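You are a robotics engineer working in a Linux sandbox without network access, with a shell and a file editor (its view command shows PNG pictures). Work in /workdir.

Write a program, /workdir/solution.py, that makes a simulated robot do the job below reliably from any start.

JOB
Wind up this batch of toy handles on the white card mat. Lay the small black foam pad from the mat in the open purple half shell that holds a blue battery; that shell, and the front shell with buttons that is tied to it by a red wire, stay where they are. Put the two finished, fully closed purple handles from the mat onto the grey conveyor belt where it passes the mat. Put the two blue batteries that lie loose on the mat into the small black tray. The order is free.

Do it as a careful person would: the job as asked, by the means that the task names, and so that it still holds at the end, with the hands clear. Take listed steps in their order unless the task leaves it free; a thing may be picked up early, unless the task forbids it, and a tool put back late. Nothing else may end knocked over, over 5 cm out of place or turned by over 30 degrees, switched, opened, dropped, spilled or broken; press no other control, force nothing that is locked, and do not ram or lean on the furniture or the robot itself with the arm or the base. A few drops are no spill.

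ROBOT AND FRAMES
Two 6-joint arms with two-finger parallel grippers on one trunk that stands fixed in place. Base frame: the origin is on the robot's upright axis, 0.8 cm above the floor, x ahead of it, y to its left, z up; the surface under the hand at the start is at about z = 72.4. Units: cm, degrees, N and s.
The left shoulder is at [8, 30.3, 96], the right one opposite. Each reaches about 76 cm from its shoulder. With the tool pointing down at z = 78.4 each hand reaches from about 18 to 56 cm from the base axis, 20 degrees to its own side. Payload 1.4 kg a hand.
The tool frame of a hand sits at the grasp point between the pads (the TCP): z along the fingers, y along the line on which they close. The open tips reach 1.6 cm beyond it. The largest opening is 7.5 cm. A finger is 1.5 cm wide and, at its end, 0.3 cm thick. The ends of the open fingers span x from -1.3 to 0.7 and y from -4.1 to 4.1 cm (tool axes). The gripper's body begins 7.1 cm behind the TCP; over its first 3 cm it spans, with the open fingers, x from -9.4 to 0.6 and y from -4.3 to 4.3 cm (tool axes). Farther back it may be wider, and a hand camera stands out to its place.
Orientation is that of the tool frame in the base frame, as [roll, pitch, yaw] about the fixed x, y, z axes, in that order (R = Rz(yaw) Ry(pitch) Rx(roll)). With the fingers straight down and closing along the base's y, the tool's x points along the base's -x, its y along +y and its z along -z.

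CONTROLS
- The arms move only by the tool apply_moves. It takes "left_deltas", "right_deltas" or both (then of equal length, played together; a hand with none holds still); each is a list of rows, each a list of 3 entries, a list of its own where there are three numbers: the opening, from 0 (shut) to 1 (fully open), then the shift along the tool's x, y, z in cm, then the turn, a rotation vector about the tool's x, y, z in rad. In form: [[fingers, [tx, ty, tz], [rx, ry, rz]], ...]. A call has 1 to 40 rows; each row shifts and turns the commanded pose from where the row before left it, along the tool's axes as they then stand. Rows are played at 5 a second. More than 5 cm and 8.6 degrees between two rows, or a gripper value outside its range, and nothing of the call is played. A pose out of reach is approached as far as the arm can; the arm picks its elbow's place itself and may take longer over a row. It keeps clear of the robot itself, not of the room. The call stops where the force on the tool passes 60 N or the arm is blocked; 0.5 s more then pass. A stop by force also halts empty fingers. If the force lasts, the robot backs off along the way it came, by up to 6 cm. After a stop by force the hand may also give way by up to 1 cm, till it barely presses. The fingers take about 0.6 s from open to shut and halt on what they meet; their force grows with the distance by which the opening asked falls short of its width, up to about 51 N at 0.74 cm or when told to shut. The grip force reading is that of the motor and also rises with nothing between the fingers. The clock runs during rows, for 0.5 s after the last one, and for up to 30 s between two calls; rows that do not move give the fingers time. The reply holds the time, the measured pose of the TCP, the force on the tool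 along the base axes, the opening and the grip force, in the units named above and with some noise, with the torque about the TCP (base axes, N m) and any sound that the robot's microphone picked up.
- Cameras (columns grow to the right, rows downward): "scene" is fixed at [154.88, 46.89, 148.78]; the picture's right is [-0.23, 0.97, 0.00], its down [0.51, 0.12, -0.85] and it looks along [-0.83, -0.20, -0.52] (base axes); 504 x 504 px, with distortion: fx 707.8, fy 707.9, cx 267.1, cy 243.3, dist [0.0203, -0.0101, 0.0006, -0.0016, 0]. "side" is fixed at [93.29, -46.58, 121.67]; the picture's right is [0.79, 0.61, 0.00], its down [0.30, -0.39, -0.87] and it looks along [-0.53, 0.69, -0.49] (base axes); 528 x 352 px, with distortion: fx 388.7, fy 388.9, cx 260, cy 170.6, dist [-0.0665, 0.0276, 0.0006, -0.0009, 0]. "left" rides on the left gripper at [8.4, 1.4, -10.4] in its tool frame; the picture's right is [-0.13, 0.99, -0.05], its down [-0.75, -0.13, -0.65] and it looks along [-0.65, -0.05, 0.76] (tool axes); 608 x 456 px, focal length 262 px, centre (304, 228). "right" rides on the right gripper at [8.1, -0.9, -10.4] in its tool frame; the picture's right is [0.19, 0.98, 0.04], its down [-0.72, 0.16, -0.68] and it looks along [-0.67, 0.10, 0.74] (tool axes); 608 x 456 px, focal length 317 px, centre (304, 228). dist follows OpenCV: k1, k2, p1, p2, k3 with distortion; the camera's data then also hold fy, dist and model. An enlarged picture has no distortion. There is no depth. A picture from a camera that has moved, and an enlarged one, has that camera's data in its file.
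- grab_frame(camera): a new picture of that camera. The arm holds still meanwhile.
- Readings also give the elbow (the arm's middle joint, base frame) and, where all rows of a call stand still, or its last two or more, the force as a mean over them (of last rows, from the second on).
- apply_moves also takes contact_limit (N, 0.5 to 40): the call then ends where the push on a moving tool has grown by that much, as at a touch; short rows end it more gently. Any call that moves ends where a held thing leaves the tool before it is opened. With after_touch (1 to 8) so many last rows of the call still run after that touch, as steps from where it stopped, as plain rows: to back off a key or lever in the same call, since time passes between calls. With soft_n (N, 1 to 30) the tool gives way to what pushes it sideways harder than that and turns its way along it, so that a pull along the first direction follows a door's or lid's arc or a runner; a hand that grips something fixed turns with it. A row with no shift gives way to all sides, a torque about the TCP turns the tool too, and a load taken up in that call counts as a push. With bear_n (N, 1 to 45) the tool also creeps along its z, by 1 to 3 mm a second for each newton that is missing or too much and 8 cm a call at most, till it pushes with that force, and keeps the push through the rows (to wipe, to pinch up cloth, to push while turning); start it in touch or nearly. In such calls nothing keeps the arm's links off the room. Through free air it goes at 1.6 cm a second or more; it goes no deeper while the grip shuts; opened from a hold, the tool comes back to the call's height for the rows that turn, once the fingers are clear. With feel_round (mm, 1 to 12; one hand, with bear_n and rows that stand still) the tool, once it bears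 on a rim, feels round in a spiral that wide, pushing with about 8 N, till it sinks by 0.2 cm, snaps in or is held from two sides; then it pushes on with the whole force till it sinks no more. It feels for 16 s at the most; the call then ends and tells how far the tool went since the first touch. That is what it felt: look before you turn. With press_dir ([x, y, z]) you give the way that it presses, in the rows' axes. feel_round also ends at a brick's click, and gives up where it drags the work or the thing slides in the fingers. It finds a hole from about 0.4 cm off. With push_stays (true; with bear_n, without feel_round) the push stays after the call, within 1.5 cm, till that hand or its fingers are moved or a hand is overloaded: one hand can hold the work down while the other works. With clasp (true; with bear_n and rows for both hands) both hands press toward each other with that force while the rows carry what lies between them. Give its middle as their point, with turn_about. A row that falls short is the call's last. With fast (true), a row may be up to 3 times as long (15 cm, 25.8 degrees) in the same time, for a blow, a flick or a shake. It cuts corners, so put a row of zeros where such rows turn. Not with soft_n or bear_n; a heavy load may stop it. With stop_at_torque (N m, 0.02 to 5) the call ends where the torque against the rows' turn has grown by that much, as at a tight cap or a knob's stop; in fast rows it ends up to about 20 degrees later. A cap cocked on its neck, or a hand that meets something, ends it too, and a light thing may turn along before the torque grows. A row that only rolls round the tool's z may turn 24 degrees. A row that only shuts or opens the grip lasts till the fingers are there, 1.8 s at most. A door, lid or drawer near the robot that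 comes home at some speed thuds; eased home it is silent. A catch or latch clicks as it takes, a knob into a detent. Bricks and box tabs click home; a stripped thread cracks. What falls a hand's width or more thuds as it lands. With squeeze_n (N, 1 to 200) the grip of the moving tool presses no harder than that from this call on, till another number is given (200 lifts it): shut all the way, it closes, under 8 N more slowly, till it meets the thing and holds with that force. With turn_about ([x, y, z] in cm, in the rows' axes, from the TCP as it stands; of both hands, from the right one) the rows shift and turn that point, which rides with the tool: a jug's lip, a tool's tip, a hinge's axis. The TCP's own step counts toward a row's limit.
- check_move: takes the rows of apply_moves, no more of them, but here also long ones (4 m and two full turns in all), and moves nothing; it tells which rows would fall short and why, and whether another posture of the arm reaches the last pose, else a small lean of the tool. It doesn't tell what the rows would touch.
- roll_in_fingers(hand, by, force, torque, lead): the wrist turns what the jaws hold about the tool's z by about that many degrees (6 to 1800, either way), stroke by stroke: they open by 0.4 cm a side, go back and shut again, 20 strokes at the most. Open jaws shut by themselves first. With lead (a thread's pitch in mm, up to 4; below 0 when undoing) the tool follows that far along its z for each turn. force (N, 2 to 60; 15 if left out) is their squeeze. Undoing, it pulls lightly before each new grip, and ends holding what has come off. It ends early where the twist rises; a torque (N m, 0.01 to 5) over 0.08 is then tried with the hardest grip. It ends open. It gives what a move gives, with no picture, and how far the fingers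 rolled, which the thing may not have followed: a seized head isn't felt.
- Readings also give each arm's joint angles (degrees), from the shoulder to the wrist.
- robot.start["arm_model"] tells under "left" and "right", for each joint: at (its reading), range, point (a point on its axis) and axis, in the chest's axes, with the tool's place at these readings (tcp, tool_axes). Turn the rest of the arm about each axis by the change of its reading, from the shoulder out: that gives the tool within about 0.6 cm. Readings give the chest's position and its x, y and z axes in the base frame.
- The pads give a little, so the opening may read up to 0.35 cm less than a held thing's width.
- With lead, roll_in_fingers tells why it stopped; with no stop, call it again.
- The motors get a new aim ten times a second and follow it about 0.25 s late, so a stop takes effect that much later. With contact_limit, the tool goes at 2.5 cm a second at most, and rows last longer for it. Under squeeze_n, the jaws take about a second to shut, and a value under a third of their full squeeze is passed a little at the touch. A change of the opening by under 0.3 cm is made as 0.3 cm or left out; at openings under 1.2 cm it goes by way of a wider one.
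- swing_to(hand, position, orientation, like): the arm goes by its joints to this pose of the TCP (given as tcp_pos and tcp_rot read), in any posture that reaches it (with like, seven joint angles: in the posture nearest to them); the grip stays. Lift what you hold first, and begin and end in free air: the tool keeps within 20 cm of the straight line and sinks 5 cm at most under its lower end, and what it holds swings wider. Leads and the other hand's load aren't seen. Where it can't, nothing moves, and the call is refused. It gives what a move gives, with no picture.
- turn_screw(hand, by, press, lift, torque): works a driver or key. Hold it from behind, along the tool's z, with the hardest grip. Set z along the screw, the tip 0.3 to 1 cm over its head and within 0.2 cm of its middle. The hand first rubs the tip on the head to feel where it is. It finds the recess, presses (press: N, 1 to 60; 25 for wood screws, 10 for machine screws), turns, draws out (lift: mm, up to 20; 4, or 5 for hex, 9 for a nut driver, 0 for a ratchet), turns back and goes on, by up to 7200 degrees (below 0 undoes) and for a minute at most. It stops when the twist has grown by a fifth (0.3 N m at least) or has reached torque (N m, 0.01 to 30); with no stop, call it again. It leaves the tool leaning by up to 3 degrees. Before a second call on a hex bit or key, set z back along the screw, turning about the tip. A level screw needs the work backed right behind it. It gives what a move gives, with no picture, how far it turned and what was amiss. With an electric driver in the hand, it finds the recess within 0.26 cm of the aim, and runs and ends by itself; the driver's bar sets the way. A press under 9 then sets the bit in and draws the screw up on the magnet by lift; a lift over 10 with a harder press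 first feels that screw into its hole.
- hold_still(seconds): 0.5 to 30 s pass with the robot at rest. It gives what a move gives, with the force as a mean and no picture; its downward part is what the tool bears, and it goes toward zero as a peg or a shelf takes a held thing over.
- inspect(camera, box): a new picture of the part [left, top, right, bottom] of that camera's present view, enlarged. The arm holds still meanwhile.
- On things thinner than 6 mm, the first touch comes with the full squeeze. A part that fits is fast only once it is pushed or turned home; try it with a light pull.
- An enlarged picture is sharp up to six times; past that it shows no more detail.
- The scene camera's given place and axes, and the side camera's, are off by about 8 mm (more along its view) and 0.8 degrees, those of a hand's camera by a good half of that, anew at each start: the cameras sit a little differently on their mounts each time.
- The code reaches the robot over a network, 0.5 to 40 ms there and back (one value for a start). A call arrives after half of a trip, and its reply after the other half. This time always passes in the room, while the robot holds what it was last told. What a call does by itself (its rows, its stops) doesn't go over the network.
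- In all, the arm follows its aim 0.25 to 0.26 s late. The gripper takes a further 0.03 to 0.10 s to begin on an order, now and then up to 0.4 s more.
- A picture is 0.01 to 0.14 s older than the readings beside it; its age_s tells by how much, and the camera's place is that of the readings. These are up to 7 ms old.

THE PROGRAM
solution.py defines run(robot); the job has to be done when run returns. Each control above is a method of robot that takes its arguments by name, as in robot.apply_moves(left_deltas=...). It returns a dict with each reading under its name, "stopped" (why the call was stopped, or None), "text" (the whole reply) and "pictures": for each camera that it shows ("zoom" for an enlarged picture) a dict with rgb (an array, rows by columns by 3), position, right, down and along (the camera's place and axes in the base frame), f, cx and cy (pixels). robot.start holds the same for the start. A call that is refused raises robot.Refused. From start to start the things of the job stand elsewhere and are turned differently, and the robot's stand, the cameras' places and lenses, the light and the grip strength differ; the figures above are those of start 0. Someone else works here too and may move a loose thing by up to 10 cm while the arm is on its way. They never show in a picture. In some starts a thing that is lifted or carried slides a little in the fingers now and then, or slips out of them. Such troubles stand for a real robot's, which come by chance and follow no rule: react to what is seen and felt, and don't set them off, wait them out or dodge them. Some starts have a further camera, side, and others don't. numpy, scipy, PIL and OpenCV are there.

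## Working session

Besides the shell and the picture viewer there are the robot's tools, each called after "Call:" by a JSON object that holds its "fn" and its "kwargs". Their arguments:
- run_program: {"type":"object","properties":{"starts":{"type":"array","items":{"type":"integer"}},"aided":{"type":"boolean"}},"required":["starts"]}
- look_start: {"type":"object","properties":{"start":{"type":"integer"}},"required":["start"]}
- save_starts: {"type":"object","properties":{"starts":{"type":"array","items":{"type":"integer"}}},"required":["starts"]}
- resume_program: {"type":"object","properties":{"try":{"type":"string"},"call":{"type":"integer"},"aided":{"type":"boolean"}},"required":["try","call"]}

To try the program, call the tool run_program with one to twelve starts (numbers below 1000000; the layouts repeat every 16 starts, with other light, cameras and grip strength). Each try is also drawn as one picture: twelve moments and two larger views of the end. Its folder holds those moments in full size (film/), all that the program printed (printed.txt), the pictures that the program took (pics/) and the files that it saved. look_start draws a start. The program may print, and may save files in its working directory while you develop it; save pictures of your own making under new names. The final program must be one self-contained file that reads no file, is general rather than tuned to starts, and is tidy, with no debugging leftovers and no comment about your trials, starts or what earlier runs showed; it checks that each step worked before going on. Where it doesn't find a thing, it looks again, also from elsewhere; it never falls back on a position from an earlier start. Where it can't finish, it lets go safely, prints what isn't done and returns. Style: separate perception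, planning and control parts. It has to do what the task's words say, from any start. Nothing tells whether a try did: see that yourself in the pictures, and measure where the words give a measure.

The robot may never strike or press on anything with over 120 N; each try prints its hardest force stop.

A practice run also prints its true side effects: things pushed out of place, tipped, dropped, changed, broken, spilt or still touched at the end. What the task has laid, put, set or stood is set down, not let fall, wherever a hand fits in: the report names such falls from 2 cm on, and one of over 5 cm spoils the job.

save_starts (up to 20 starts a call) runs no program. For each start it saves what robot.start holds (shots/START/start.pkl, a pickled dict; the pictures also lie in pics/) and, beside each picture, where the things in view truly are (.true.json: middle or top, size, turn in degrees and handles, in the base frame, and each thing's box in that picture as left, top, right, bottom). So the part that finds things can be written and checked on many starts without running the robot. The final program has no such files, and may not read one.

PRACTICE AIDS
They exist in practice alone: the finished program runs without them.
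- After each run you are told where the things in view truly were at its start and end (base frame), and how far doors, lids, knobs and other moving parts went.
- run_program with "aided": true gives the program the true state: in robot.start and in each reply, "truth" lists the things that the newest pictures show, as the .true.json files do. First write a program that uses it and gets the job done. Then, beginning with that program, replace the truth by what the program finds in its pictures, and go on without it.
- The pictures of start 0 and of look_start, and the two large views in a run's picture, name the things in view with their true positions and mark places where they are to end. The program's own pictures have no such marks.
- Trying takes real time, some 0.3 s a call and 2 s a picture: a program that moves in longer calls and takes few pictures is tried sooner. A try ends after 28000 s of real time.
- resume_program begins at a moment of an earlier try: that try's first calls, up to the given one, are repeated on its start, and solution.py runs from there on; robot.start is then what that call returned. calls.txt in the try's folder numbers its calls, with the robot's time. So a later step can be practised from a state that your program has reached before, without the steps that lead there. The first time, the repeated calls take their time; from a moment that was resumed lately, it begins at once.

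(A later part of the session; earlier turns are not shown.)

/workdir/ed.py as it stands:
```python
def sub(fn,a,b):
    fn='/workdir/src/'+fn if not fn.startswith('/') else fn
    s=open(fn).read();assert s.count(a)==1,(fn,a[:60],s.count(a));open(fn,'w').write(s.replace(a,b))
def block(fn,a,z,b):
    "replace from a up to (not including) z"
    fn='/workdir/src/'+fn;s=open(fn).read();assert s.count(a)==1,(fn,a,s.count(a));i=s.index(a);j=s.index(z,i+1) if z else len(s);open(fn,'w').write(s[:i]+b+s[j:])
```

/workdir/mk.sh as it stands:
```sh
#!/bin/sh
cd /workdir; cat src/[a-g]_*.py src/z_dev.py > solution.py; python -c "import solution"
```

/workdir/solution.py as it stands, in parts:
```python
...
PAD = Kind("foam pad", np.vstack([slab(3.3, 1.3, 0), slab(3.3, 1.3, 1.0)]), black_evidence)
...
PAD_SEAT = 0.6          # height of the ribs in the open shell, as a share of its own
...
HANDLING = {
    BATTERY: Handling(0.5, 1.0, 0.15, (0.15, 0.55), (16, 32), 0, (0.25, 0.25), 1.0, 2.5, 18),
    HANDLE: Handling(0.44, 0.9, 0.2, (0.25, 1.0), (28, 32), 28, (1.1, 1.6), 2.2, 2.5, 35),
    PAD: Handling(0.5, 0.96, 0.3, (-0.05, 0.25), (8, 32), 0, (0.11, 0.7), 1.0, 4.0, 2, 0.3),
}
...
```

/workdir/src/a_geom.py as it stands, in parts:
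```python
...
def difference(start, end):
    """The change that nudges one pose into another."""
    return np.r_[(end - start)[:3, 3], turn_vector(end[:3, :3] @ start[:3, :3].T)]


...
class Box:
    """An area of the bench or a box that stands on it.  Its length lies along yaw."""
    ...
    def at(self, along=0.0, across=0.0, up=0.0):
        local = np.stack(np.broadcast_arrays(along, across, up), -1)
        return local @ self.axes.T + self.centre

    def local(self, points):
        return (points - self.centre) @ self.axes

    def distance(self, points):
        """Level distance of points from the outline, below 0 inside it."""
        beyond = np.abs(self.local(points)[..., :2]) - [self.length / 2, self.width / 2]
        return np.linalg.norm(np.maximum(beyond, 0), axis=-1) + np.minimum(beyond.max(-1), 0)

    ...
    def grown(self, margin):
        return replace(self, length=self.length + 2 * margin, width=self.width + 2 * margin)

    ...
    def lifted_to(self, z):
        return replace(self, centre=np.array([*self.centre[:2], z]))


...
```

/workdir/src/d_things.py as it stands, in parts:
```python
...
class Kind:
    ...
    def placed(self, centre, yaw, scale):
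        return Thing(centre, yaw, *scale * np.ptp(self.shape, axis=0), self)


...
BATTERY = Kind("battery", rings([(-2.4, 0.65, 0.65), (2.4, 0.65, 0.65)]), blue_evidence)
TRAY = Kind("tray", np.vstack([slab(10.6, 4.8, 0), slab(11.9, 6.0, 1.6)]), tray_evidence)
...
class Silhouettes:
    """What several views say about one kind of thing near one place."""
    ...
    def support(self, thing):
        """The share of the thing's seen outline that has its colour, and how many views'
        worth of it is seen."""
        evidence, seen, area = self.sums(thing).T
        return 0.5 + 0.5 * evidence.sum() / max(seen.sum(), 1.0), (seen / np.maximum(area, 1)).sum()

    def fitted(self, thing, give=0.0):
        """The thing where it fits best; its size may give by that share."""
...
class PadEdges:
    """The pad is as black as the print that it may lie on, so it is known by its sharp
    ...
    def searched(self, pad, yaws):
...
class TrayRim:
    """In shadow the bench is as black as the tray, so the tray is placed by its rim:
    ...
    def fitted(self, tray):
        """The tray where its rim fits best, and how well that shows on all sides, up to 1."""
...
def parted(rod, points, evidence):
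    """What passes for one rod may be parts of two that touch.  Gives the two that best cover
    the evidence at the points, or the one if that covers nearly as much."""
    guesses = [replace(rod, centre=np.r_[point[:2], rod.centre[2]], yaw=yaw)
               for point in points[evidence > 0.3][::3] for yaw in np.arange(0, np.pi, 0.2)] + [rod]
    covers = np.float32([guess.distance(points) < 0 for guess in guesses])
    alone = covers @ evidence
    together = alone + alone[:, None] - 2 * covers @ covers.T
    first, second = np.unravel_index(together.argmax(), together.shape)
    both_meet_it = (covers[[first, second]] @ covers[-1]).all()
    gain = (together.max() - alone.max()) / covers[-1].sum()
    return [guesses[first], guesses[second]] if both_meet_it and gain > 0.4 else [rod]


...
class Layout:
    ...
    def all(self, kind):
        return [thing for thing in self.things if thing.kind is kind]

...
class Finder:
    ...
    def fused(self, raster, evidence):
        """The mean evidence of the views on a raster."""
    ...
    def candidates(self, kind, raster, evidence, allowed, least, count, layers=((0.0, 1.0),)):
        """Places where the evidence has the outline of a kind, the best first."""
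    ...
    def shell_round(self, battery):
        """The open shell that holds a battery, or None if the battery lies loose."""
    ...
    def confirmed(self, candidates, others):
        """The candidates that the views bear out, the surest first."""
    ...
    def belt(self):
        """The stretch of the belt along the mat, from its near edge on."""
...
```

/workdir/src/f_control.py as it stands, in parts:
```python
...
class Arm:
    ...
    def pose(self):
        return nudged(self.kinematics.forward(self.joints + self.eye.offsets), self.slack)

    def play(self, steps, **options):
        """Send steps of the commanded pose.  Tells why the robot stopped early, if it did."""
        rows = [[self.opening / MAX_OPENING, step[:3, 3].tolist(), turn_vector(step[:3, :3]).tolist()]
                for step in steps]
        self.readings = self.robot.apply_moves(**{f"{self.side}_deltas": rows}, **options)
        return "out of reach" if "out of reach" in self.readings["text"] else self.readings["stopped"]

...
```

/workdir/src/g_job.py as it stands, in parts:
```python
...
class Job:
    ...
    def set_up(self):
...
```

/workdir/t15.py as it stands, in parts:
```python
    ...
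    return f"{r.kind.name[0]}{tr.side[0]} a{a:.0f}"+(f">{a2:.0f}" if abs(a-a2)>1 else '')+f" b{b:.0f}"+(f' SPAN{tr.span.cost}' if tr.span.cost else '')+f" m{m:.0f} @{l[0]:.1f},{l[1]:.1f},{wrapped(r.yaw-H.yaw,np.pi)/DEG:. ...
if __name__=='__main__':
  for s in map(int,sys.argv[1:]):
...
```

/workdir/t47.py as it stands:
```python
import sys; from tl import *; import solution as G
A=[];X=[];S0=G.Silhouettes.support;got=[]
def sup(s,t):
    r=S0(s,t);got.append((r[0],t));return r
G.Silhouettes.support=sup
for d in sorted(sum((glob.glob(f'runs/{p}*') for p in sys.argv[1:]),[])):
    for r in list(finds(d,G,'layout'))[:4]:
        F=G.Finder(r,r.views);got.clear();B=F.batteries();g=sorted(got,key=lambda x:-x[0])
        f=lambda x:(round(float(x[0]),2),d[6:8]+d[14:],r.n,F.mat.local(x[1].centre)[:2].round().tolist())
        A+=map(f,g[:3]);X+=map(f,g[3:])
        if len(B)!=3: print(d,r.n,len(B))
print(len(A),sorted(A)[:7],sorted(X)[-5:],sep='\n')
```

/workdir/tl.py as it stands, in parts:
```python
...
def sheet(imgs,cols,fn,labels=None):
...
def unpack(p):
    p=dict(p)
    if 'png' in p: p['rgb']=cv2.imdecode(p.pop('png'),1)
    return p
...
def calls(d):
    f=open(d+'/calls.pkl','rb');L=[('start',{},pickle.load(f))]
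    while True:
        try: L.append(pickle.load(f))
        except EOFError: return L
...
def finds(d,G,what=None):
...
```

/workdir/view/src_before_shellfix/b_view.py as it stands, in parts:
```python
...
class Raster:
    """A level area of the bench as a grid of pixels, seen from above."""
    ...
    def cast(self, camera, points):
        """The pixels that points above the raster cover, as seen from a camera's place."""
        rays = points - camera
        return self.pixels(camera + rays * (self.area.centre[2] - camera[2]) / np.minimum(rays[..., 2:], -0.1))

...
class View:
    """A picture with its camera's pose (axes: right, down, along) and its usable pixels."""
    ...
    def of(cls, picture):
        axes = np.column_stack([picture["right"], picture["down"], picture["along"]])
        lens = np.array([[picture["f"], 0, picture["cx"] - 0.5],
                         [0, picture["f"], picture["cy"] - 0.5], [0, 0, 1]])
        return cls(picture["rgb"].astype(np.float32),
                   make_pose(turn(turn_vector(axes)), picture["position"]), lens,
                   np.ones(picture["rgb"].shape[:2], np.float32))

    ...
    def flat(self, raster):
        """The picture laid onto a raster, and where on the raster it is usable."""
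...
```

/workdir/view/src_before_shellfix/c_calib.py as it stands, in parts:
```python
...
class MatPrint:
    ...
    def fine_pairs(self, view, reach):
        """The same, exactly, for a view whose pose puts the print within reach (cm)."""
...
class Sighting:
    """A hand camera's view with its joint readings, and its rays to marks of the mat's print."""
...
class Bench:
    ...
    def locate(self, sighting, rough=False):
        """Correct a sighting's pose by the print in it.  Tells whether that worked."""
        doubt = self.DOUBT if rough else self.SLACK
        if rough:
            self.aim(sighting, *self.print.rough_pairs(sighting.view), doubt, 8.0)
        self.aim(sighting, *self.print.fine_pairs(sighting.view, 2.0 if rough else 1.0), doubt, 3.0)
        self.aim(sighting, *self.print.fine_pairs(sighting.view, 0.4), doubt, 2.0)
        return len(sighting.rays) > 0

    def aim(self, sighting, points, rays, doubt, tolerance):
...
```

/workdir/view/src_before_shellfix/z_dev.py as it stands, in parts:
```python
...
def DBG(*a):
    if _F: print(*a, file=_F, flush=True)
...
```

View /workdir/view/s.png

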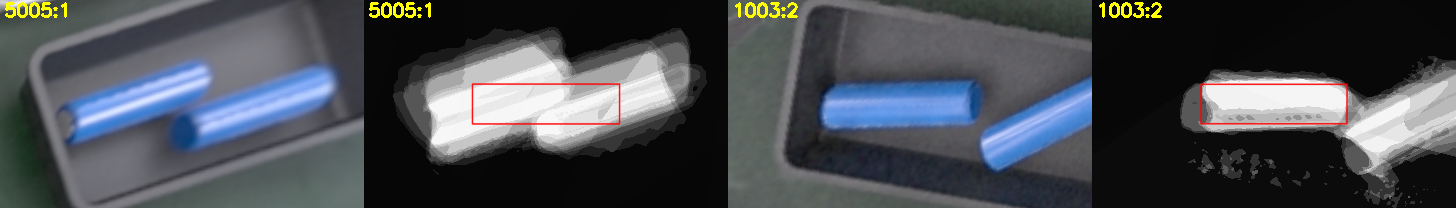

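```bash
cd /workdir && python - <<'E'
from ed import *
block('d_things.py','    def confirmed(self, candidates, others):','    def hammer_parts','''    def confirmed(self, guess, others):
        """A guess as it fits the views, and how sure it is; 0 if they don't bear it out."""
        shown = Silhouettes(self.views, self.white, guess, others)
        thing = shown.fitted(guess, 0.08)
        share, seen = shown.support(thing)
        return thing, share if share > 0.65 and seen > 0.5 else 0.0

    def batteries(self):
        """The blue rods, the surest first."""
        raster = Raster(self.mat.grown(22).lifted_to(self.mat.centre[2] + 0.8), 4)
        points, evidence = raster.points(), self.fused(raster, blue_evidence)
        allowed = self.mat.local(points)[..., 0] < self.mat.length / 2
        found = {}
        for rod in self.candidates(BATTERY, raster, evidence, allowed, 0.1, 6):
            near = rod.distance(points) < rod.length
            guesses = [guess for guess in parted(rod, points[near], evidence[near])
                       if all(other.distance(guess.centre) > 0 for other in found)]
            while guesses:
                battery, share = self.confirmed(guesses.pop(), [*found, *guesses])
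                if share:
                    found[battery] = share
        return sorted(found, key=found.get, reverse=True)

    def trays(self, others):
        """The black box with a rim that stands out from its surroundings on this side of the belt."""
        bench = Box(self.mat.at(-0.5 * self.mat.length, 2.0, 1.0), self.mat.yaw, 44, self.mat.width)
        raster = Raster(bench.grown(10), 5)
        for guess in self.candidates(TRAY, raster, self.fused(raster, tray_evidence),
                                     bench.distance(raster.points()) < 0, 0.6, 3,
                                     ((0.0, 1.0), (1.0, 1.0), (2.3, -1.0))):
            box, black = self.confirmed(guess, others)
            tray = TRAY.placed(box.centre, box.yaw, self.scale)
            tray, rim = TrayRim(self.views, tray).fitted(tray)
            DBG('tray rim', round(rim, 2))
            if black and rim > 0.45:
                return [tray]
        return []

''')
E
./mk.sh; export OMP_NUM_THREADS=1 OPENBLAS_NUM_THREADS=1; (python t47.py 014 016 017 > view/a.txt 2>&1 &  python t47.py 019 020 021 023 024_start500[02357] 024_start501 > view/b.txt 2>&1; wait); cat view/a.txt view/b.txt
cat > t48.py <<'E'
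# loose pad tracking: scores and pictures
import sys; from tl import *; import solution as G
I=[];N=[];sc=[]
G.DBG=lambda *a: sc.append(a[1]) if a[0]=='track pad' else None
for d in sorted(sum((glob.glob(f'runs/{p}*') for p in sys.argv[1:]),[])):
    for r in finds(d,G,'track'):
        if r.thing.kind is not G.PAD or r.thing.centre[2]>r.mat.centre[2]+.1: continue
        v=r.views[0];P=G.PadEdges(r.views,r.thing,.48);f,s=P.searched(r.thing,[r.thing.yaw]);ra=G.Raster(r.thing.grown(2.2),45)
        a=v.flat(ra)[0];a=u8(255*(a/np.percentile(a,90))**.8)
        for t,c in((r.thing,(255,0,0)),(f,(0,255,0))): cv2.polylines(a,[cv2.convexHull(ra.cast(v.pose[:3,3],t.points()).astype(np.int32))],True,c,1)
        I.append((s,a,f"{d.split('start')[1]}#{r.n} {s:.2f} w{r.thing.width:.2f} h{r.thing.height:.2f}"))
I.sort(key=lambda x:x[0]);print(np.array([x[0] for x in I]));sheet([x[1] for x in I[:4]],4,'view/s.png',[x[2] for x in I[:4]])
E
python t48.py 017 019 02
```

```text
runs/014_start17 31 4
runs/014_start17 156 4
runs/014_start21 29 4
runs/014_start21 155 4
runs/014_start22 32 4
runs/014_start22 117 4
runs/014_start22 141 4
runs/014_start22 187 4
runs/014_start25 187 4
runs/016_start39 29 4
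runs/016_start39 158 4
runs/017_start26 155 4
runs/017_start31 27 4
runs/017_start31 153 5
runs/017_start38 158 4
135
[(0.66, '1425', 187, [-2.0, -1.0]), (0.67, '1738', 158, [-4.0, -2.0]), (0.7, '1422', 117, [-4.0, -2.0]), (0.71, '1421', 155, [-2.0, -2.0]), (0.71, '1726', 155, [-3.0, -2.0]), (0.71, '1728', 185, [-37.0, -4.0]), (0.71, '1728', 230, [-37.0, -4.0])]
[(0.69, '1422', 117, [-2.0, -2.0]), (0.69, '1639', 158, [-4.0, -2.0]), (0.7, '1726', 155, [-2.0, -2.0]), (0.71, '1639', 29, [-3.0, -2.0]), (0.71, '1731', 153, [14.0, 0.0])]
runs/020_start777777 29 4
runs/021_start114 29 4
runs/021_start114 107 4
runs/021_start115 29 4
runs/021_start115 55 4
runs/021_start115 136 4
126
[(0.71, '21115', 29, [-2.0, -2.0]), (0.72, '21114', 107, [-2.0, -1.0]), (0.73, '21114', 29, [-2.0, -2.0]), (0.74, '201003', 29, [-16.0, -10.0]), (0.74, '201003', 210, [-33.0, 4.0]), (0.74, '20777777', 29, [-2.0, -2.0]), (0.74, '21115', 55, [-2.0, -2.0])]
[(0.66, '21115', 136, [-2.0, -2.0]), (0.67, '21114', 107, [-3.0, -2.0]), (0.69, '21115', 29, [-3.0, -1.0]), (0.69, '21115', 55, [-3.0, -2.0]), (0.7, '21114', 29, [-4.0, -2.0])]
[0.28 0.4  0.43 0.49 0.59 0.62 0.65 0.66 0.67 0.67 0.67 0.69 0.69 0.71 0.71 0.72 0.73 0.73 0.74 0.74 0.75 0.75 0.76 0.76 0.76 0.76 0.76 0.76 0.76 0.76 0.78 0.78 0.78 0.79 0.79 0.8  0.82 0.82 0.83
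 0.84 0.84 0.84 0.85 0.86 0.86 0.86 0.87 0.88 0.9  0.92 0.93 0.96 0.98]
```

View /workdir/view/s.png

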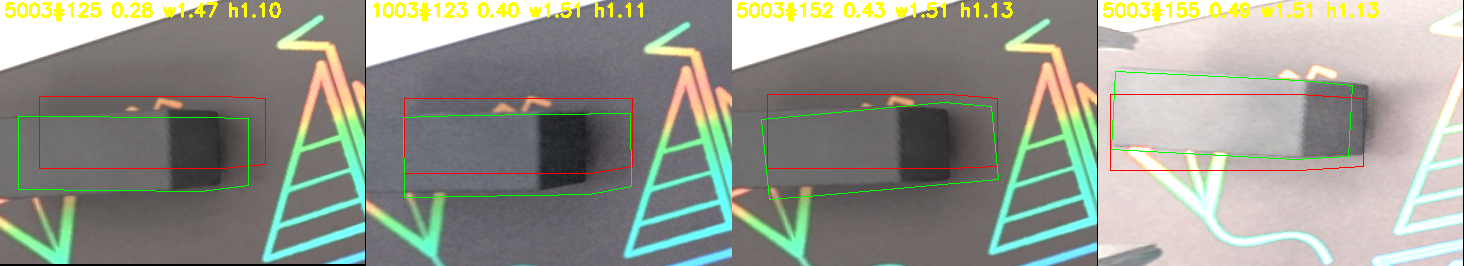

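```bash
cd /workdir && python - <<'E'
from ed import *
sub('d_things.py','    alone = covers @ evidence\n','    alone = covers @ np.clip(3 * evidence - 1, -1, 1)\n')
E
./mk.sh; export OMP_NUM_THREADS=1 OPENBLAS_NUM_THREADS=1; (python t47.py 014 016 017 > view/a.txt 2>&1 &  python t47.py 019 020 021 023 024_start500[02357] 024_start501 > view/b.txt 2>&1; wait); cat view/a.txt view/b.txt; sed -n '135,138p;161,177p' runs/024_start5003/dbg.txt | cut -c1-110; for d in runs/02[034]*; do echo -n "$(grep -c 'sight 0 ' $d/dbg.txt)/$(grep -c 'sight ' $d/dbg.txt) "; done
```

```text
runs/014_start22 32 4
runs/016_start39 29 4
runs/017_start31 27 4
runs/017_start31 153 4
135
[(0.71, '1728', 185, [-37.0, -4.0]), (0.71, '1728', 230, [-37.0, -4.0]), (0.72, '1639', 29, [-4.0, -2.0]), (0.73, '1422', 32, [-2.0, -2.0]), (0.8, '1639', 158, [-35.0, 11.0]), (0.82, '1417', 156, [-30.0, -3.0]), (0.82, '1423', 177, [1.0, -22.0])]
[(0.61, '1731', 27, [-3.0, -2.0]), (0.66, '1731', 27, [14.0, -0.0]), (0.7, '1422', 32, [-4.0, -2.0]), (0.71, '1639', 29, [-3.0, -2.0]), (0.71, '1731', 153, [14.0, 0.0])]
runs/021_start114 29 4
126
[(0.73, '21114', 29, [-2.0, -2.0]), (0.74, '201003', 29, [-16.0, -10.0]), (0.74, '201003', 210, [-33.0, 4.0]), (0.76, '245005', 172, [-33.0, -4.0]), (0.77, '245003', 149, [-33.0, 3.0]), (0.77, '245003', 199, [-33.0, 3.0]), (0.78, '201003', 210, [-34.0, -2.0])]
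[(0.37, '245005', 172, [-33.0, 0.0]), (0.44, '245003', 149, [-5.0, -3.0]), (0.7, '21114', 29, [-4.0, -2.0])]
PLAN foam pad left a4>4 b-24 span0 m11 @-5.0,-0.0,-0 c3.4 lift4.0 [56.5  13.47 84.64] [45.71  0.87 85.69]
  #123 l p3.0 [55.92 14.03 91.69] err [-0.13  0.09  0.09] Fz 2.5 w 3.19 pl 0.72 sag 0.15
  #124 sight 0 slack [ 0. -0.  0. -0.  0. -0.]
track pad 0.28 [-0.39  0.44  0.  ]
PLAN foam pad left a4>4 b-24 span0 m11 @-5.0,-0.0,-0 c5.7 lift4.0 [56.5  13.5  84.64] [45.47  0.85 85.67]
  #150 l p3.0 [55.93 14.06 91.69] err [-0.06  0.1   0.03] Fz 1.8 w 3.19 pl 0.73 sag 0.06
  #151 sight 11 slack [ 0.06 -0.43 -0.43  0.35 -0.32  0.18]
track pad 0.43 [-0.05  0.4   0.  ]
  #153 l p0.8 [55.82 14.01 88.57] err [-0.06 -0.18  0.13] Fz 2.0 w 3.19 pl 0.73 sag -0.0
  #154 sight 88 slack [-0.07  0.34 -0.34  0.57 -0.68  0.13]
track pad 0.49 [-0.3  -0.35  0.  ]
  #156 l p0.4 [56.16 13.74 88.42] err [-0.02 -0.08 -0.04] Fz -1.4 w 3.19 pl 0.73 sag 0.02
  #157 l p0.4 [56.22 13.71 87.53] err [-0.04  0.08 -0.25] Fz 1.3 w 3.19 pl 0.74 sag 0.14
  #158 l p0.4 [56.29 13.76 86.69] err [-0.02 -0.01  0.44] Fz 0.4 w 3.19 pl 0.73 sag -0.08
  #159 l p0.4 [56.29 13.76 86.69] err [-0.07 -0.04 -0.25] Fz 2.0 w 3.19 pl 0.73 sag 0.04
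  #160 shut w 0.57 3.1 [56.22 13.74 86.54]
  #161 l p0.8 [56.27 14.13 90.69] err [ 0.01 -0.09 -0.27] Fz -1.4 w 0.57 pl 0.72 sag 0.17
  #162 l p1.6 [44.81  0.73 90.69] err [ 0.06 -0.1   0.12] Fz -1.1 w 0.57 pl 0.72 sag 0.11
  #163 sight 102 slack [ 0.03  0.2  -0.12 -0.22  0.35  0.08]
track open shell 0.96 0.34 [ 0.49 -0.03  0.  ] 0
  #164 l p0.8 [45.3   0.74 89.72] err [ 0.08 -0.04  0.37] Fz 0.6 w 0.57 pl 0.72 sag -0.07
18/49 16/38 13/38 11/38 9/57 17/44 11/38 16/45 18/38 17/50 10/50 18/44 16/38 
```

```bash
cd /workdir && cat > t49.py <<'E'
# replay set_up, then locate every later hand picture with first reach 1.0 and 2.0
import sys,copy; from tl import *; import solution as G
class Replay:
    Refused=Exception
    def __init__(s,L): s.L,s.n=L,0;s.start=s.up(L[0][2])
    def up(s,r): return dict(r,pictures={c:unpack(p) for c,p in r['pictures'].items()})
    def __getattr__(s,name):
        def f(**k): s.n+=1;assert s.L[s.n][0]==name;return s.up(s.L[s.n][2])
        return f
if __name__=='__main__':
  for d in sorted(sum((glob.glob(f'runs/{p}*') for p in sys.argv[1:]),[])):
    L=calls(d);R=Replay(L);J=G.Job(R);J.set_up();B=J.bench;o=[]
    for n in range(1,len(L)):
        name,k,r=L[n]
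        if name=='apply_moves': rd=r
        if n<=R.n or name!='inspect' or k['camera']=='scene' or k['box'][2]-k['box'][0]<600: continue
        res=[]
        for reach in(1.0,2.0):
            s=G.Sighting(J.arms[k['camera']].eye,G.View.of(pic(L,n)),rd[k['camera']+'_width']);t0=s.tool
            p=B.print.fine_pairs(s.view,reach);B.aim(s,*p,B.SLACK,3.0);B.aim(s,*B.print.fine_pairs(s.view,.4),B.SLACK,2.0);res.append((len(p[0]),len(s.rays),G.difference(t0,s.tool)/np.repeat([1,G.DEG],3)))
        if np.linalg.norm((res[0][2]-res[1][2])[:3])>.15: o.append(f"  #{n} "+' vs '.join(f"{a}>{b} {c.round(1).tolist()}" for a,b,c in res))
    print(d,*o,sep='\n',flush=True)
E
export OMP_NUM_THREADS=1 OPENBLAS_NUM_THREADS=1; (python t49.py 024_start500[0235] 020_start1003 > view/a.txt 2>&1 &  python t49.py 024_start5007 024_start501 020_start[24] > view/b.txt 2>&1; wait); cat view/a.txt view/b.txt | cut -c1-130
```

```text
runs/020_start1003
  #122 14>16 [0.5, -0.6, -0.7, 0.2, -0.3, -0.1] vs 79>87 [0.6, 0.5, -0.7, 0.6, -0.1, 0.4]
runs/024_start5000
runs/024_start5002
  #86 11>0 [0.0, 0.0, 0.0, 0.0, 0.0, 0.0] vs 24>19 [-0.4, -0.1, -0.4, -0.4, -0.1, -0.2]
runs/024_start5003
  #60 0>0 [0.0, 0.0, 0.0, 0.0, 0.0, 0.0] vs 18>20 [0.1, 0.4, 0.2, 0.3, 0.0, 0.1]
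  #62 0>0 [0.0, 0.0, 0.0, 0.0, 0.0, 0.0] vs 13>18 [0.1, 0.5, 0.3, 0.4, -0.0, 0.1]
  #69 9>0 [0.0, 0.0, 0.0, 0.0, 0.0, 0.0] vs 22>25 [0.1, 0.4, 0.2, 0.4, 0.0, 0.0]
  #110 0>0 [0.0, 0.0, 0.0, 0.0, 0.0, 0.0] vs 13>15 [-0.1, 1.0, -0.7, 1.0, 0.1, 0.7]
  #112 0>0 [0.0, 0.0, 0.0, 0.0, 0.0, 0.0] vs 11>15 [-0.1, 1.2, -0.6, 0.9, 0.0, 0.9]
  #124 8>0 [0.0, 0.0, 0.0, 0.0, 0.0, 0.0] vs 69>83 [0.3, 0.5, -0.6, 0.6, -0.4, 0.4]
  #151 9>11 [0.1, -0.4, -0.4, 0.3, -0.3, 0.2] vs 74>88 [0.2, 0.6, -0.4, 0.6, -0.5, 0.5]
runs/024_start5005
  #101 0>0 [0.0, 0.0, 0.0, 0.0, 0.0, 0.0] vs 11>15 [0.0, 0.6, -0.5, 0.2, 0.4, 0.0]
runs/020_start2517
runs/020_start40961
runs/024_start5007
runs/024_start5012
  #38 11>0 [0.0, 0.0, 0.0, 0.0, 0.0, 0.0] vs 31>37 [0.4, 0.2, 0.4, 0.8, -0.3, -0.0]
  #40 7>0 [0.0, 0.0, 0.0, 0.0, 0.0, 0.0] vs 28>32 [0.5, 0.2, 0.5, 0.6, -0.3, 0.0]
  #66 0>0 [0.0, 0.0, 0.0, 0.0, 0.0, 0.0] vs 18>23 [-0.4, 0.1, 0.3, 0.5, 0.4, 0.2]
runs/024_start5015
```

```bash
cd /workdir && python - <<'E'
from ed import *
sub('c_calib.py','sighting.view, 2.0 if rough else 1.0)','sighting.view, 2.0)')
sub('d_things.py','''            guesses = [guess for guess in parted(rod, points[near], evidence[near])
                       if all(other.distance(guess.centre) > 0 for other in found)]
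''','''            parts = [rod] if self.shell_round(rod) else parted(rod, points[near], evidence[near])
            guesses = [part for part in parts if all(other.distance(part.centre) > 0 for other in found)]
''')
E
./mk.sh; export OMP_NUM_THREADS=1 OPENBLAS_NUM_THREADS=1; (python t43.py 014_start17 014_start2[125] 016 017 > view/a.txt 2>&1 &  python t43.py 019 020 021_start114 024 > view/b.txt 2>&1; wait); cat view/a.txt view/b.txt | cut -c1-150
```

```text
014_start17 1.0 1.45 0.83 000|221
014_start21 1.0 1.54 0.61 000|221
014_start22 1.0 1.26 0.79 000|210|210|211|211|211|211|211|211|211
014_start25 1.0 1.27 0.65 000|220|221
016_start39 1.0 1.34 0.64 000|221
017_start26 1.0 1.28 0.85 000|221
017_start28 1.0 1.16 0.83 000|000|120|121
017_start31 1.0 1.29 0.8 000|221
017_start38 1.0 1.24 0.79 000|221|221
017_start46 1.0 1.13 0.8 000|221
017_start51 1.0 1.44 0.8 000|220|221
019_start108 1.0 1.07 0.83 000|221
020_start1003 1.0 0.98 0.78 000|221|221
020_start2517 1.0 1.46 0.61 000|221
020_start40961 1.0 1.26 0.9 000|221
020_start777777 1.0 1.56 0.89 000|221
021_start114 1.0 1.12 0.74 000|000|000|000|110|120|221
024_start5000 1.0 1.39 0.78 000|210|221
024_start5002 1.0 1.34 0.74 000|221
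024_start5003 1.0 1.04 0.85 000|220|221
024_start5005 1.0 1.24 0.85 000|221
024_start5006 1.0 0.92 0.86 000|220 foam pad=0#176 front shell=0#176 op38.8|220 foam pad=0#200 front shell=0#200 op37.4|220 foam pad=0#224 front shell
024_start5007 1.0 1.31 0.84 000|221|221|221
024_start5012 1.0 1.23 0.78 000|220|221
024_start5015 1.0 1.4 0.58 000|221
```

```bash
cd /workdir && ./mk.sh; cat >> solution.py <<'E'
HANDLING[PAD].releases = (0.35, 0.7); PAD_SEAT = 0.42
E
python -c "import solution"
```

```text
(no output)
```

Call:
{"fn": "run_program", "kwargs": {"starts": [5006], "aided": true}}

```text
start 5006: the program ran to its end; ended at 311 s after 187 calls; force stops 0; side effects: none; picture: runs/025_start5006/film.png
truly, at the start (base frame, cm): foam pad middle [50.6, 37.5, 84.1]; toy handle number one middle [47.8, 24.0, 84.3], turned -77.0 degrees; finished handle number twelve middle [33.4, 17.3, 85.4], turned -173.0 degrees; conveyor belt top [81.9, 25.1, 83.3], turned -85.0 degrees; finished handle number fourteen middle [61.5, 13.2, 85.4], turned 177.0 degrees; spare battery middle [41.9, 6.7, 84.3], turned 106.0 degrees; small parts tray top [50.4, -6.9, 83.6], turned -89.0 degrees; spare battery middle [53.0, 10.5, 84.3], turned 92.0 degrees; spare back shell middle [47.5, -26.7, 84.4], turned 97.0 degrees; shell tray middle [49.0, -28.5, 85.8], turned -83.0 degrees; spare back shell middle [48.2, -35.3, 84.4], turned 96.0 degrees; cracked back shell middle [50.5, -30.8, 84.4], turned -83.0 degrees; spare back shell middle [49.8, -22.1, 84.4], turned -83.0 degrees; finished handle number twelve minus button middle [33.1, 19.5, 87.1], slid to -0.0 (shut 0.0, open 0.1); finished handle number twelve plus button middle [33.3, 18.1, 87.2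], slid to -0.0 (shut 0.0, open 0.1); finished handle number twelve mode button middle [33.5, 16.7, 87.3], slid to -0.0 (shut 0.0, open 0.1)
truly, at the end (base frame, cm): foam pad middle [42.4, 22.5, 85.4]; toy handle number one middle [47.8, 24.0, 84.3], turned -76.0 degrees; finished handle number twelve middle [72.2, 15.1, 85.1], turned -175.0 degrees; conveyor belt top [81.9, 25.1, 83.3], turned -85.0 degrees; finished handle number fourteen middle [72.1, 36.4, 85.1], turned -175.0 degrees; spare battery middle [51.8, -6.3, 84.3], turned 80.0 degrees; small parts tray top [50.4, -7.0, 83.6], turned -89.0 degrees; spare battery middle [47.6, -7.0, 84.4], turned 54.0 degrees; crumpled wad of tape middle [30.7, 55.1, 89.0], turned -13.0 degrees; flat strip of tape middle [31.1, 52.1, 83.6], turned -100.0 degrees; flat strip of tape middle [29.5, 28.6, 83.6], turned -53.0 degrees; spare back shell middle [48.2, -35.3, 84.4], turned 96.0 degrees; start button middle [55.6, -47.3, 90.6], slid to -0.0 (shut 0.0, open 0.4); stop button middle [55.9, -51.6, 90.6], slid to -0.0 (shut 0.0, open 0.4); shell tray middle [49.0, -28.5, 85.8], turned -83.0 degrees; cracked back shell middle [50.5, -30.8, 84.4], turned -83.0 degrees
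truly, parts that move: finished handle number twelve minus button slides from 0 (shut) to 1 (open) mm: -0 at the start, -0 to -0 on the way, -0 at the end; finished handle number twelve plus button slides from 0 (shut) to 1 (open) mm: -0 at the start, -0 to -0 on the way, -0 at the end; finished handle number twelve mode button slides from 0 (shut) to 1 (open) mm: -0 at the start, -0 to -0 on the way, -0 at the end; start button slides from 0 (shut) to 4 (open) mm: -0 at the start, -0 to -0 on the way, -0 at the end; stop button slides from 0 (shut) to 4 (open) mm: -0 at the start, -0 to -0 on the way, -0 at the end; toy handle number one minus button slides from 0 (shut) to 1 (open) mm: -0 at the start, -0 to -0 on the way, -0 at the end; toy handle number one plus button slides from 0 (shut) to 1 (open) mm: -0 at the start, -0 to -0 on the way, -0 at the end; toy handle number one mode button slides from 0 (shut) to 1 (open) mm: -0 at the start, -0 to -0 on the way, -0 at the end
```

```bash
cd /workdir && grep -A40 "PLAN foam" runs/025_start5006/dbg.txt | cut -c1-110 | sed -n '15,32p'
```

```text
  #151 sight 106 slack [ 0.01  0.08 -0.14  0.14 -0.04  0.09]
track open shell 0.76 0.33 [-0.17  0.04  0.  ] 1
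  #152 l p0.8 [41.86 22.63 87.94] err [0.09 0.03 0.23] Fz 1.3 w 1.18 pl 0.64 sag 0.1
  #153 sight 96 slack [ 0.02  0.12 -0.01  0.19 -0.12  0.07]
  #154 l p0.4 [41.92 22.68 87.52] err [0.09 0.08 0.06] Fz 0.9 w 1.18 pl 0.64 sag 0.07
  #155 l p0.4 [41.89 22.66 86.73] err [0.11 0.05 0.1 ] Fz 2.1 w 1.18 pl 0.64 sag 0.01
  #156 l p0.4 [41.86 22.63 85.94] err [ 0.01 -0.06  0.09] Fz 2.0 w 1.18 pl 0.64 sag -0.03
  #158 open 2.25 2.11
  #159 l p0.4 [41.86 22.63 86.94] err [-0.23  0.03 -0.31] Fz -1.2 w 2.26 pl 0.65 sag 0.12
  #160 open 2.95 2.96
  #161 l p0.4 [41.86 22.63 90.94] err [-0.14  0.05 -0.19] Fz -1.7 w 2.96 pl 0.65 sag 0.22
  #162 sight 112 slack [ 0.03  0.05 -0.12  0.07 -0.08  0.03]
laid pad 0.77 -5.4
  #164 l p3.0 [40.51 36.44 97.99] err [ 0.05 -0.26 -0.25] Fz 0.0 w 2.96 pl 0.65 sag 0.34
  #165 sight 161 slack [ 0.07 -0.04 -0.06 -0.1  -0.12 -0.21]
  #166 l p3.0 [40.63 35.33 97.99] err [0.05 0.12 0.  ] Fz 1.9 w 2.96 pl 0.65 sag 0.34
  #167 sight 148 slack [-0.    0.21 -0.01  0.15 -0.14  0.14]
  #168 l p3.0 [41.43 23.73 97.99] err [-0.17  0.15  0.17] Fz -2.8 w 2.96 pl 0.65 sag 0.25
```

```bash
cd /workdir; grep -B3 -A1 "PLAN foam" runs/025_start5006/dbg.txt | cut -c1-80; sed -n '134,138p' runs/025_start5006/calls.txt | cut -c1-100; ./mk.sh; cat >> solution.py <<'E'
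HANDLING[PAD].releases = (0.35, 0.7); PAD_SEAT = 0.3; HANDLING[PAD].floor = 0.05; HANDLING[PAD].depths = (0.0, 0.5)
E
python -c "import solution"
```

```text
  #136 l p0.4 [67.26 15.8  90.3 ] err [0.17 0.19 0.32] Fz 0.7 w 6.73 pl 0.63 sag
  #137 sight 0 slack [0. 0. 0. 0. 0. 0.]
track handle 0.83 0.98 [0.04 0.6  0.  ] -2
PLAN foam pad left a-0>-0 b0 span0 m24 @-5.1,-0.0,0 c0.9 lift4.0 [50.15 37.44 82
  #138 l p3.0 [50.15 37.44 89.94] err [ 0.02 -0.11  0.11] Fz 1.1 w 3.37 pl 0.63 
134 242.3 s apply_moves
135 243.4 s apply_moves
136 247.0 s apply_moves
137 247.0 s inspect
138 250.8 s apply_moves
```

Call:
{"fn": "resume_program", "kwargs": {"try": "025_start5006", "call": 137, "aided": true}}

```text
start 5006: the program ran to its end; ended at 247 s after 0 calls; force stops 0; side effects: none; picture: runs/026_start5006/film.png
truly, at the start (base frame, cm): foam pad middle [50.6, 37.5, 84.1]; toy handle number one middle [47.8, 24.0, 84.3], turned -77.0 degrees; finished handle number twelve middle [33.4, 17.3, 85.4], turned -173.0 degrees; conveyor belt top [81.9, 25.1, 83.3], turned -85.0 degrees; finished handle number fourteen middle [61.5, 13.2, 85.4], turned 177.0 degrees; spare battery middle [41.9, 6.7, 84.3], turned 106.0 degrees; small parts tray top [50.4, -6.9, 83.6], turned -89.0 degrees; spare battery middle [53.0, 10.5, 84.3], turned 92.0 degrees; spare back shell middle [47.5, -26.7, 84.4], turned 97.0 degrees; shell tray middle [49.0, -28.5, 85.8], turned -83.0 degrees; spare back shell middle [48.2, -35.3, 84.4], turned 96.0 degrees; cracked back shell middle [50.5, -30.8, 84.4], turned -83.0 degrees; spare back shell middle [49.8, -22.1, 84.4], turned -83.0 degrees; finished handle number twelve minus button middle [33.1, 19.5, 87.1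], slid to -0.0 (shut 0.0, open 0.1); finished handle number twelve plus button middle [33.3, 18.1, 87.2], slid to -0.0 (shut 0.0, open 0.1); finished handle number twelve mode button middle [33.5, 16.7, 87.3], slid to -0.0 (shut 0.0, open 0.1)
truly, at the end (base frame, cm): foam pad middle [50.6, 37.5, 84.1]; toy handle number one middle [47.8, 24.0, 84.3], turned -77.0 degrees; finished handle number twelve middle [72.2, 15.1, 85.1], turned -175.0 degrees; conveyor belt top [81.9, 25.1, 83.3], turned -85.0 degrees; finished handle number fourteen middle [72.1, 36.4, 85.1], turned -175.0 degrees; spare battery middle [51.8, -6.3, 84.3], turned 80.0 degrees; small parts tray top [50.4, -7.0, 83.6], turned -89.0 degrees; spare battery middle [47.6, -7.0, 84.4], turned 54.0 degrees; finished handle number twelve plus button middle [72.1, 15.8, 86.9], slid to -0.0 (shut 0.0, open 0.1); finished handle number twelve minus button middle [72.0, 17.2, 86.8], slid to -0.0 (shut 0.0, open 0.1); finished handle number twelve mode button middle [72.3, 14.4, 87.1], slid to -0.0 (shut 0.0, open 0.1); finished handle number twelve power button middle [72.4, 12.7, 87.2], slid to -0.0 (shut 0.0, open 0.1); toy handle number one power button middle [50.3, 19.7, 86.0], slid to -0.0 (shut 0.0, open 0.1); finished handle number fourteen power button middle [72.9, 34.2, 87.1], slid to -0.0 (shut 0.0, open 0.1); toy handle number one mode button middle [48.6, 19.4, 85.9], slid to -0.0 (shut 0.0, open 0.1); finished handle number fourteen mode button middle [72.7, 35.8, 87.0], slid to -0.0 (shut 0.0, open 0.1)
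truly, parts that move: finished handle number twelve minus button slides from 0 (shut) to 1 (open) mm: -0 at the start, -0 to -0 on the way, -0 at the end; finished handle number twelve plus button slides from 0 (shut) to 1 (open) mm: -0 at the start, -0 to -0 on the way, -0 at the end; finished handle number twelve mode button slides from 0 (shut) to 1 (open) mm: -0 at the start, -0 to -0 on the way, -0 at the end; start button slides from 0 (shut) to 4 (open) mm: -0 at the start, -0 to -0 on the way, -0 at the end; stop button slides from 0 (shut) to 4 (open) mm: -0 at the start, -0 to -0 on the way, -0 at the end; toy handle number one minus button slides from 0 (shut) to 1 (open) mm: -0 at the start, -0 to -0 on the way, -0 at the end; toy handle number one plus button slides from 0 (shut) to 1 (open) mm: -0 at the start, -0 to -0 on the way, -0 at the end; toy handle number one mode button slides from 0 (shut) to 1 (open) mm: -0 at the start, -0 to -0 on the way, -0 at the end
Traceback (most recent call last):
  File "solution.py", line 2004, in run
    try: _run(_R)
         ~~~~^^^^
  File "solution.py", line 1939, in run
    job = Job(robot)
  File "solution.py", line 1658, in __init__
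    self.arms = {side: Arm(robot, side) for side in ("left", "right")}
                       ~~~^^^^^^^^^^^^^
  File "solution.py", line 1529, in __init__
    camera = View.of(robot.start["pictures"][side])
                     ~~~~~~~~~~~~~~~~~~~~~~~^^^^^^
KeyError: 'left'
```

```bash
cd /workdir && d=$(ls -d runs/026*); grep -A50 "PLAN foam" $d/dbg.txt | cut -c1-100 | sed -n '/track open/,/laid pad/p'
```

```text
(no output)
```

```bash
cd /workdir && ls && cat mk.sh && wc -l src/* && tail -5 solution.py
```

```text
ed.py
ev.py
exp.py
mk.sh
mv.py
pics
runs
sh.py
shots
solution.py
src
start0
t1.py
t10.py
t11.py
t12.py
t13.py
t14.py
t15.py
t16.py
t2.py
t20.py
t21.py
t22.py
t23.py
t24.py
t25.py
t26.py
t27.py
t28.py
t29.py
t3.py
t30.py
t31.py
t32.py
t33.py
t34.py
t35.py
t36.py
t37.py
t38.py
t39.py
t4.py
t40.py
t41.py
t42.py
t43.py
t44.py
t45.py
t46.py
t47.py
t48.py
t49.py
t5.py
t6.py
t7.py
t8.py
t9.py
tk.py
tl.py
view
#!/bin/sh
cd /workdir; cat src/[a-g]_*.py src/z_dev.py > solution.py; python -c "import solution"
   210 src/a_geom.py
   222 src/b_view.py
   242 src/c_calib.py
    73 src/collect.py
   475 src/d_things.py
   331 src/e_plan.py
   157 src/f_control.py
   310 src/g_job.py
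     1 src/layouts.py
    59 src/z_dev.py
    31 src/z_trouble.py
  2111 total
    _R = _Rec(robot)
    try: _run(_R)
    except Exception: print(traceback.format_exc()[-900:])
    DBG('cpu', round(time.process_time() - t))
HANDLING[PAD].releases = (0.35, 0.7); PAD_SEAT = 0.3; HANDLING[PAD].floor = 0.05; HANDLING[PAD].depths = (0.0, 0.5)
```

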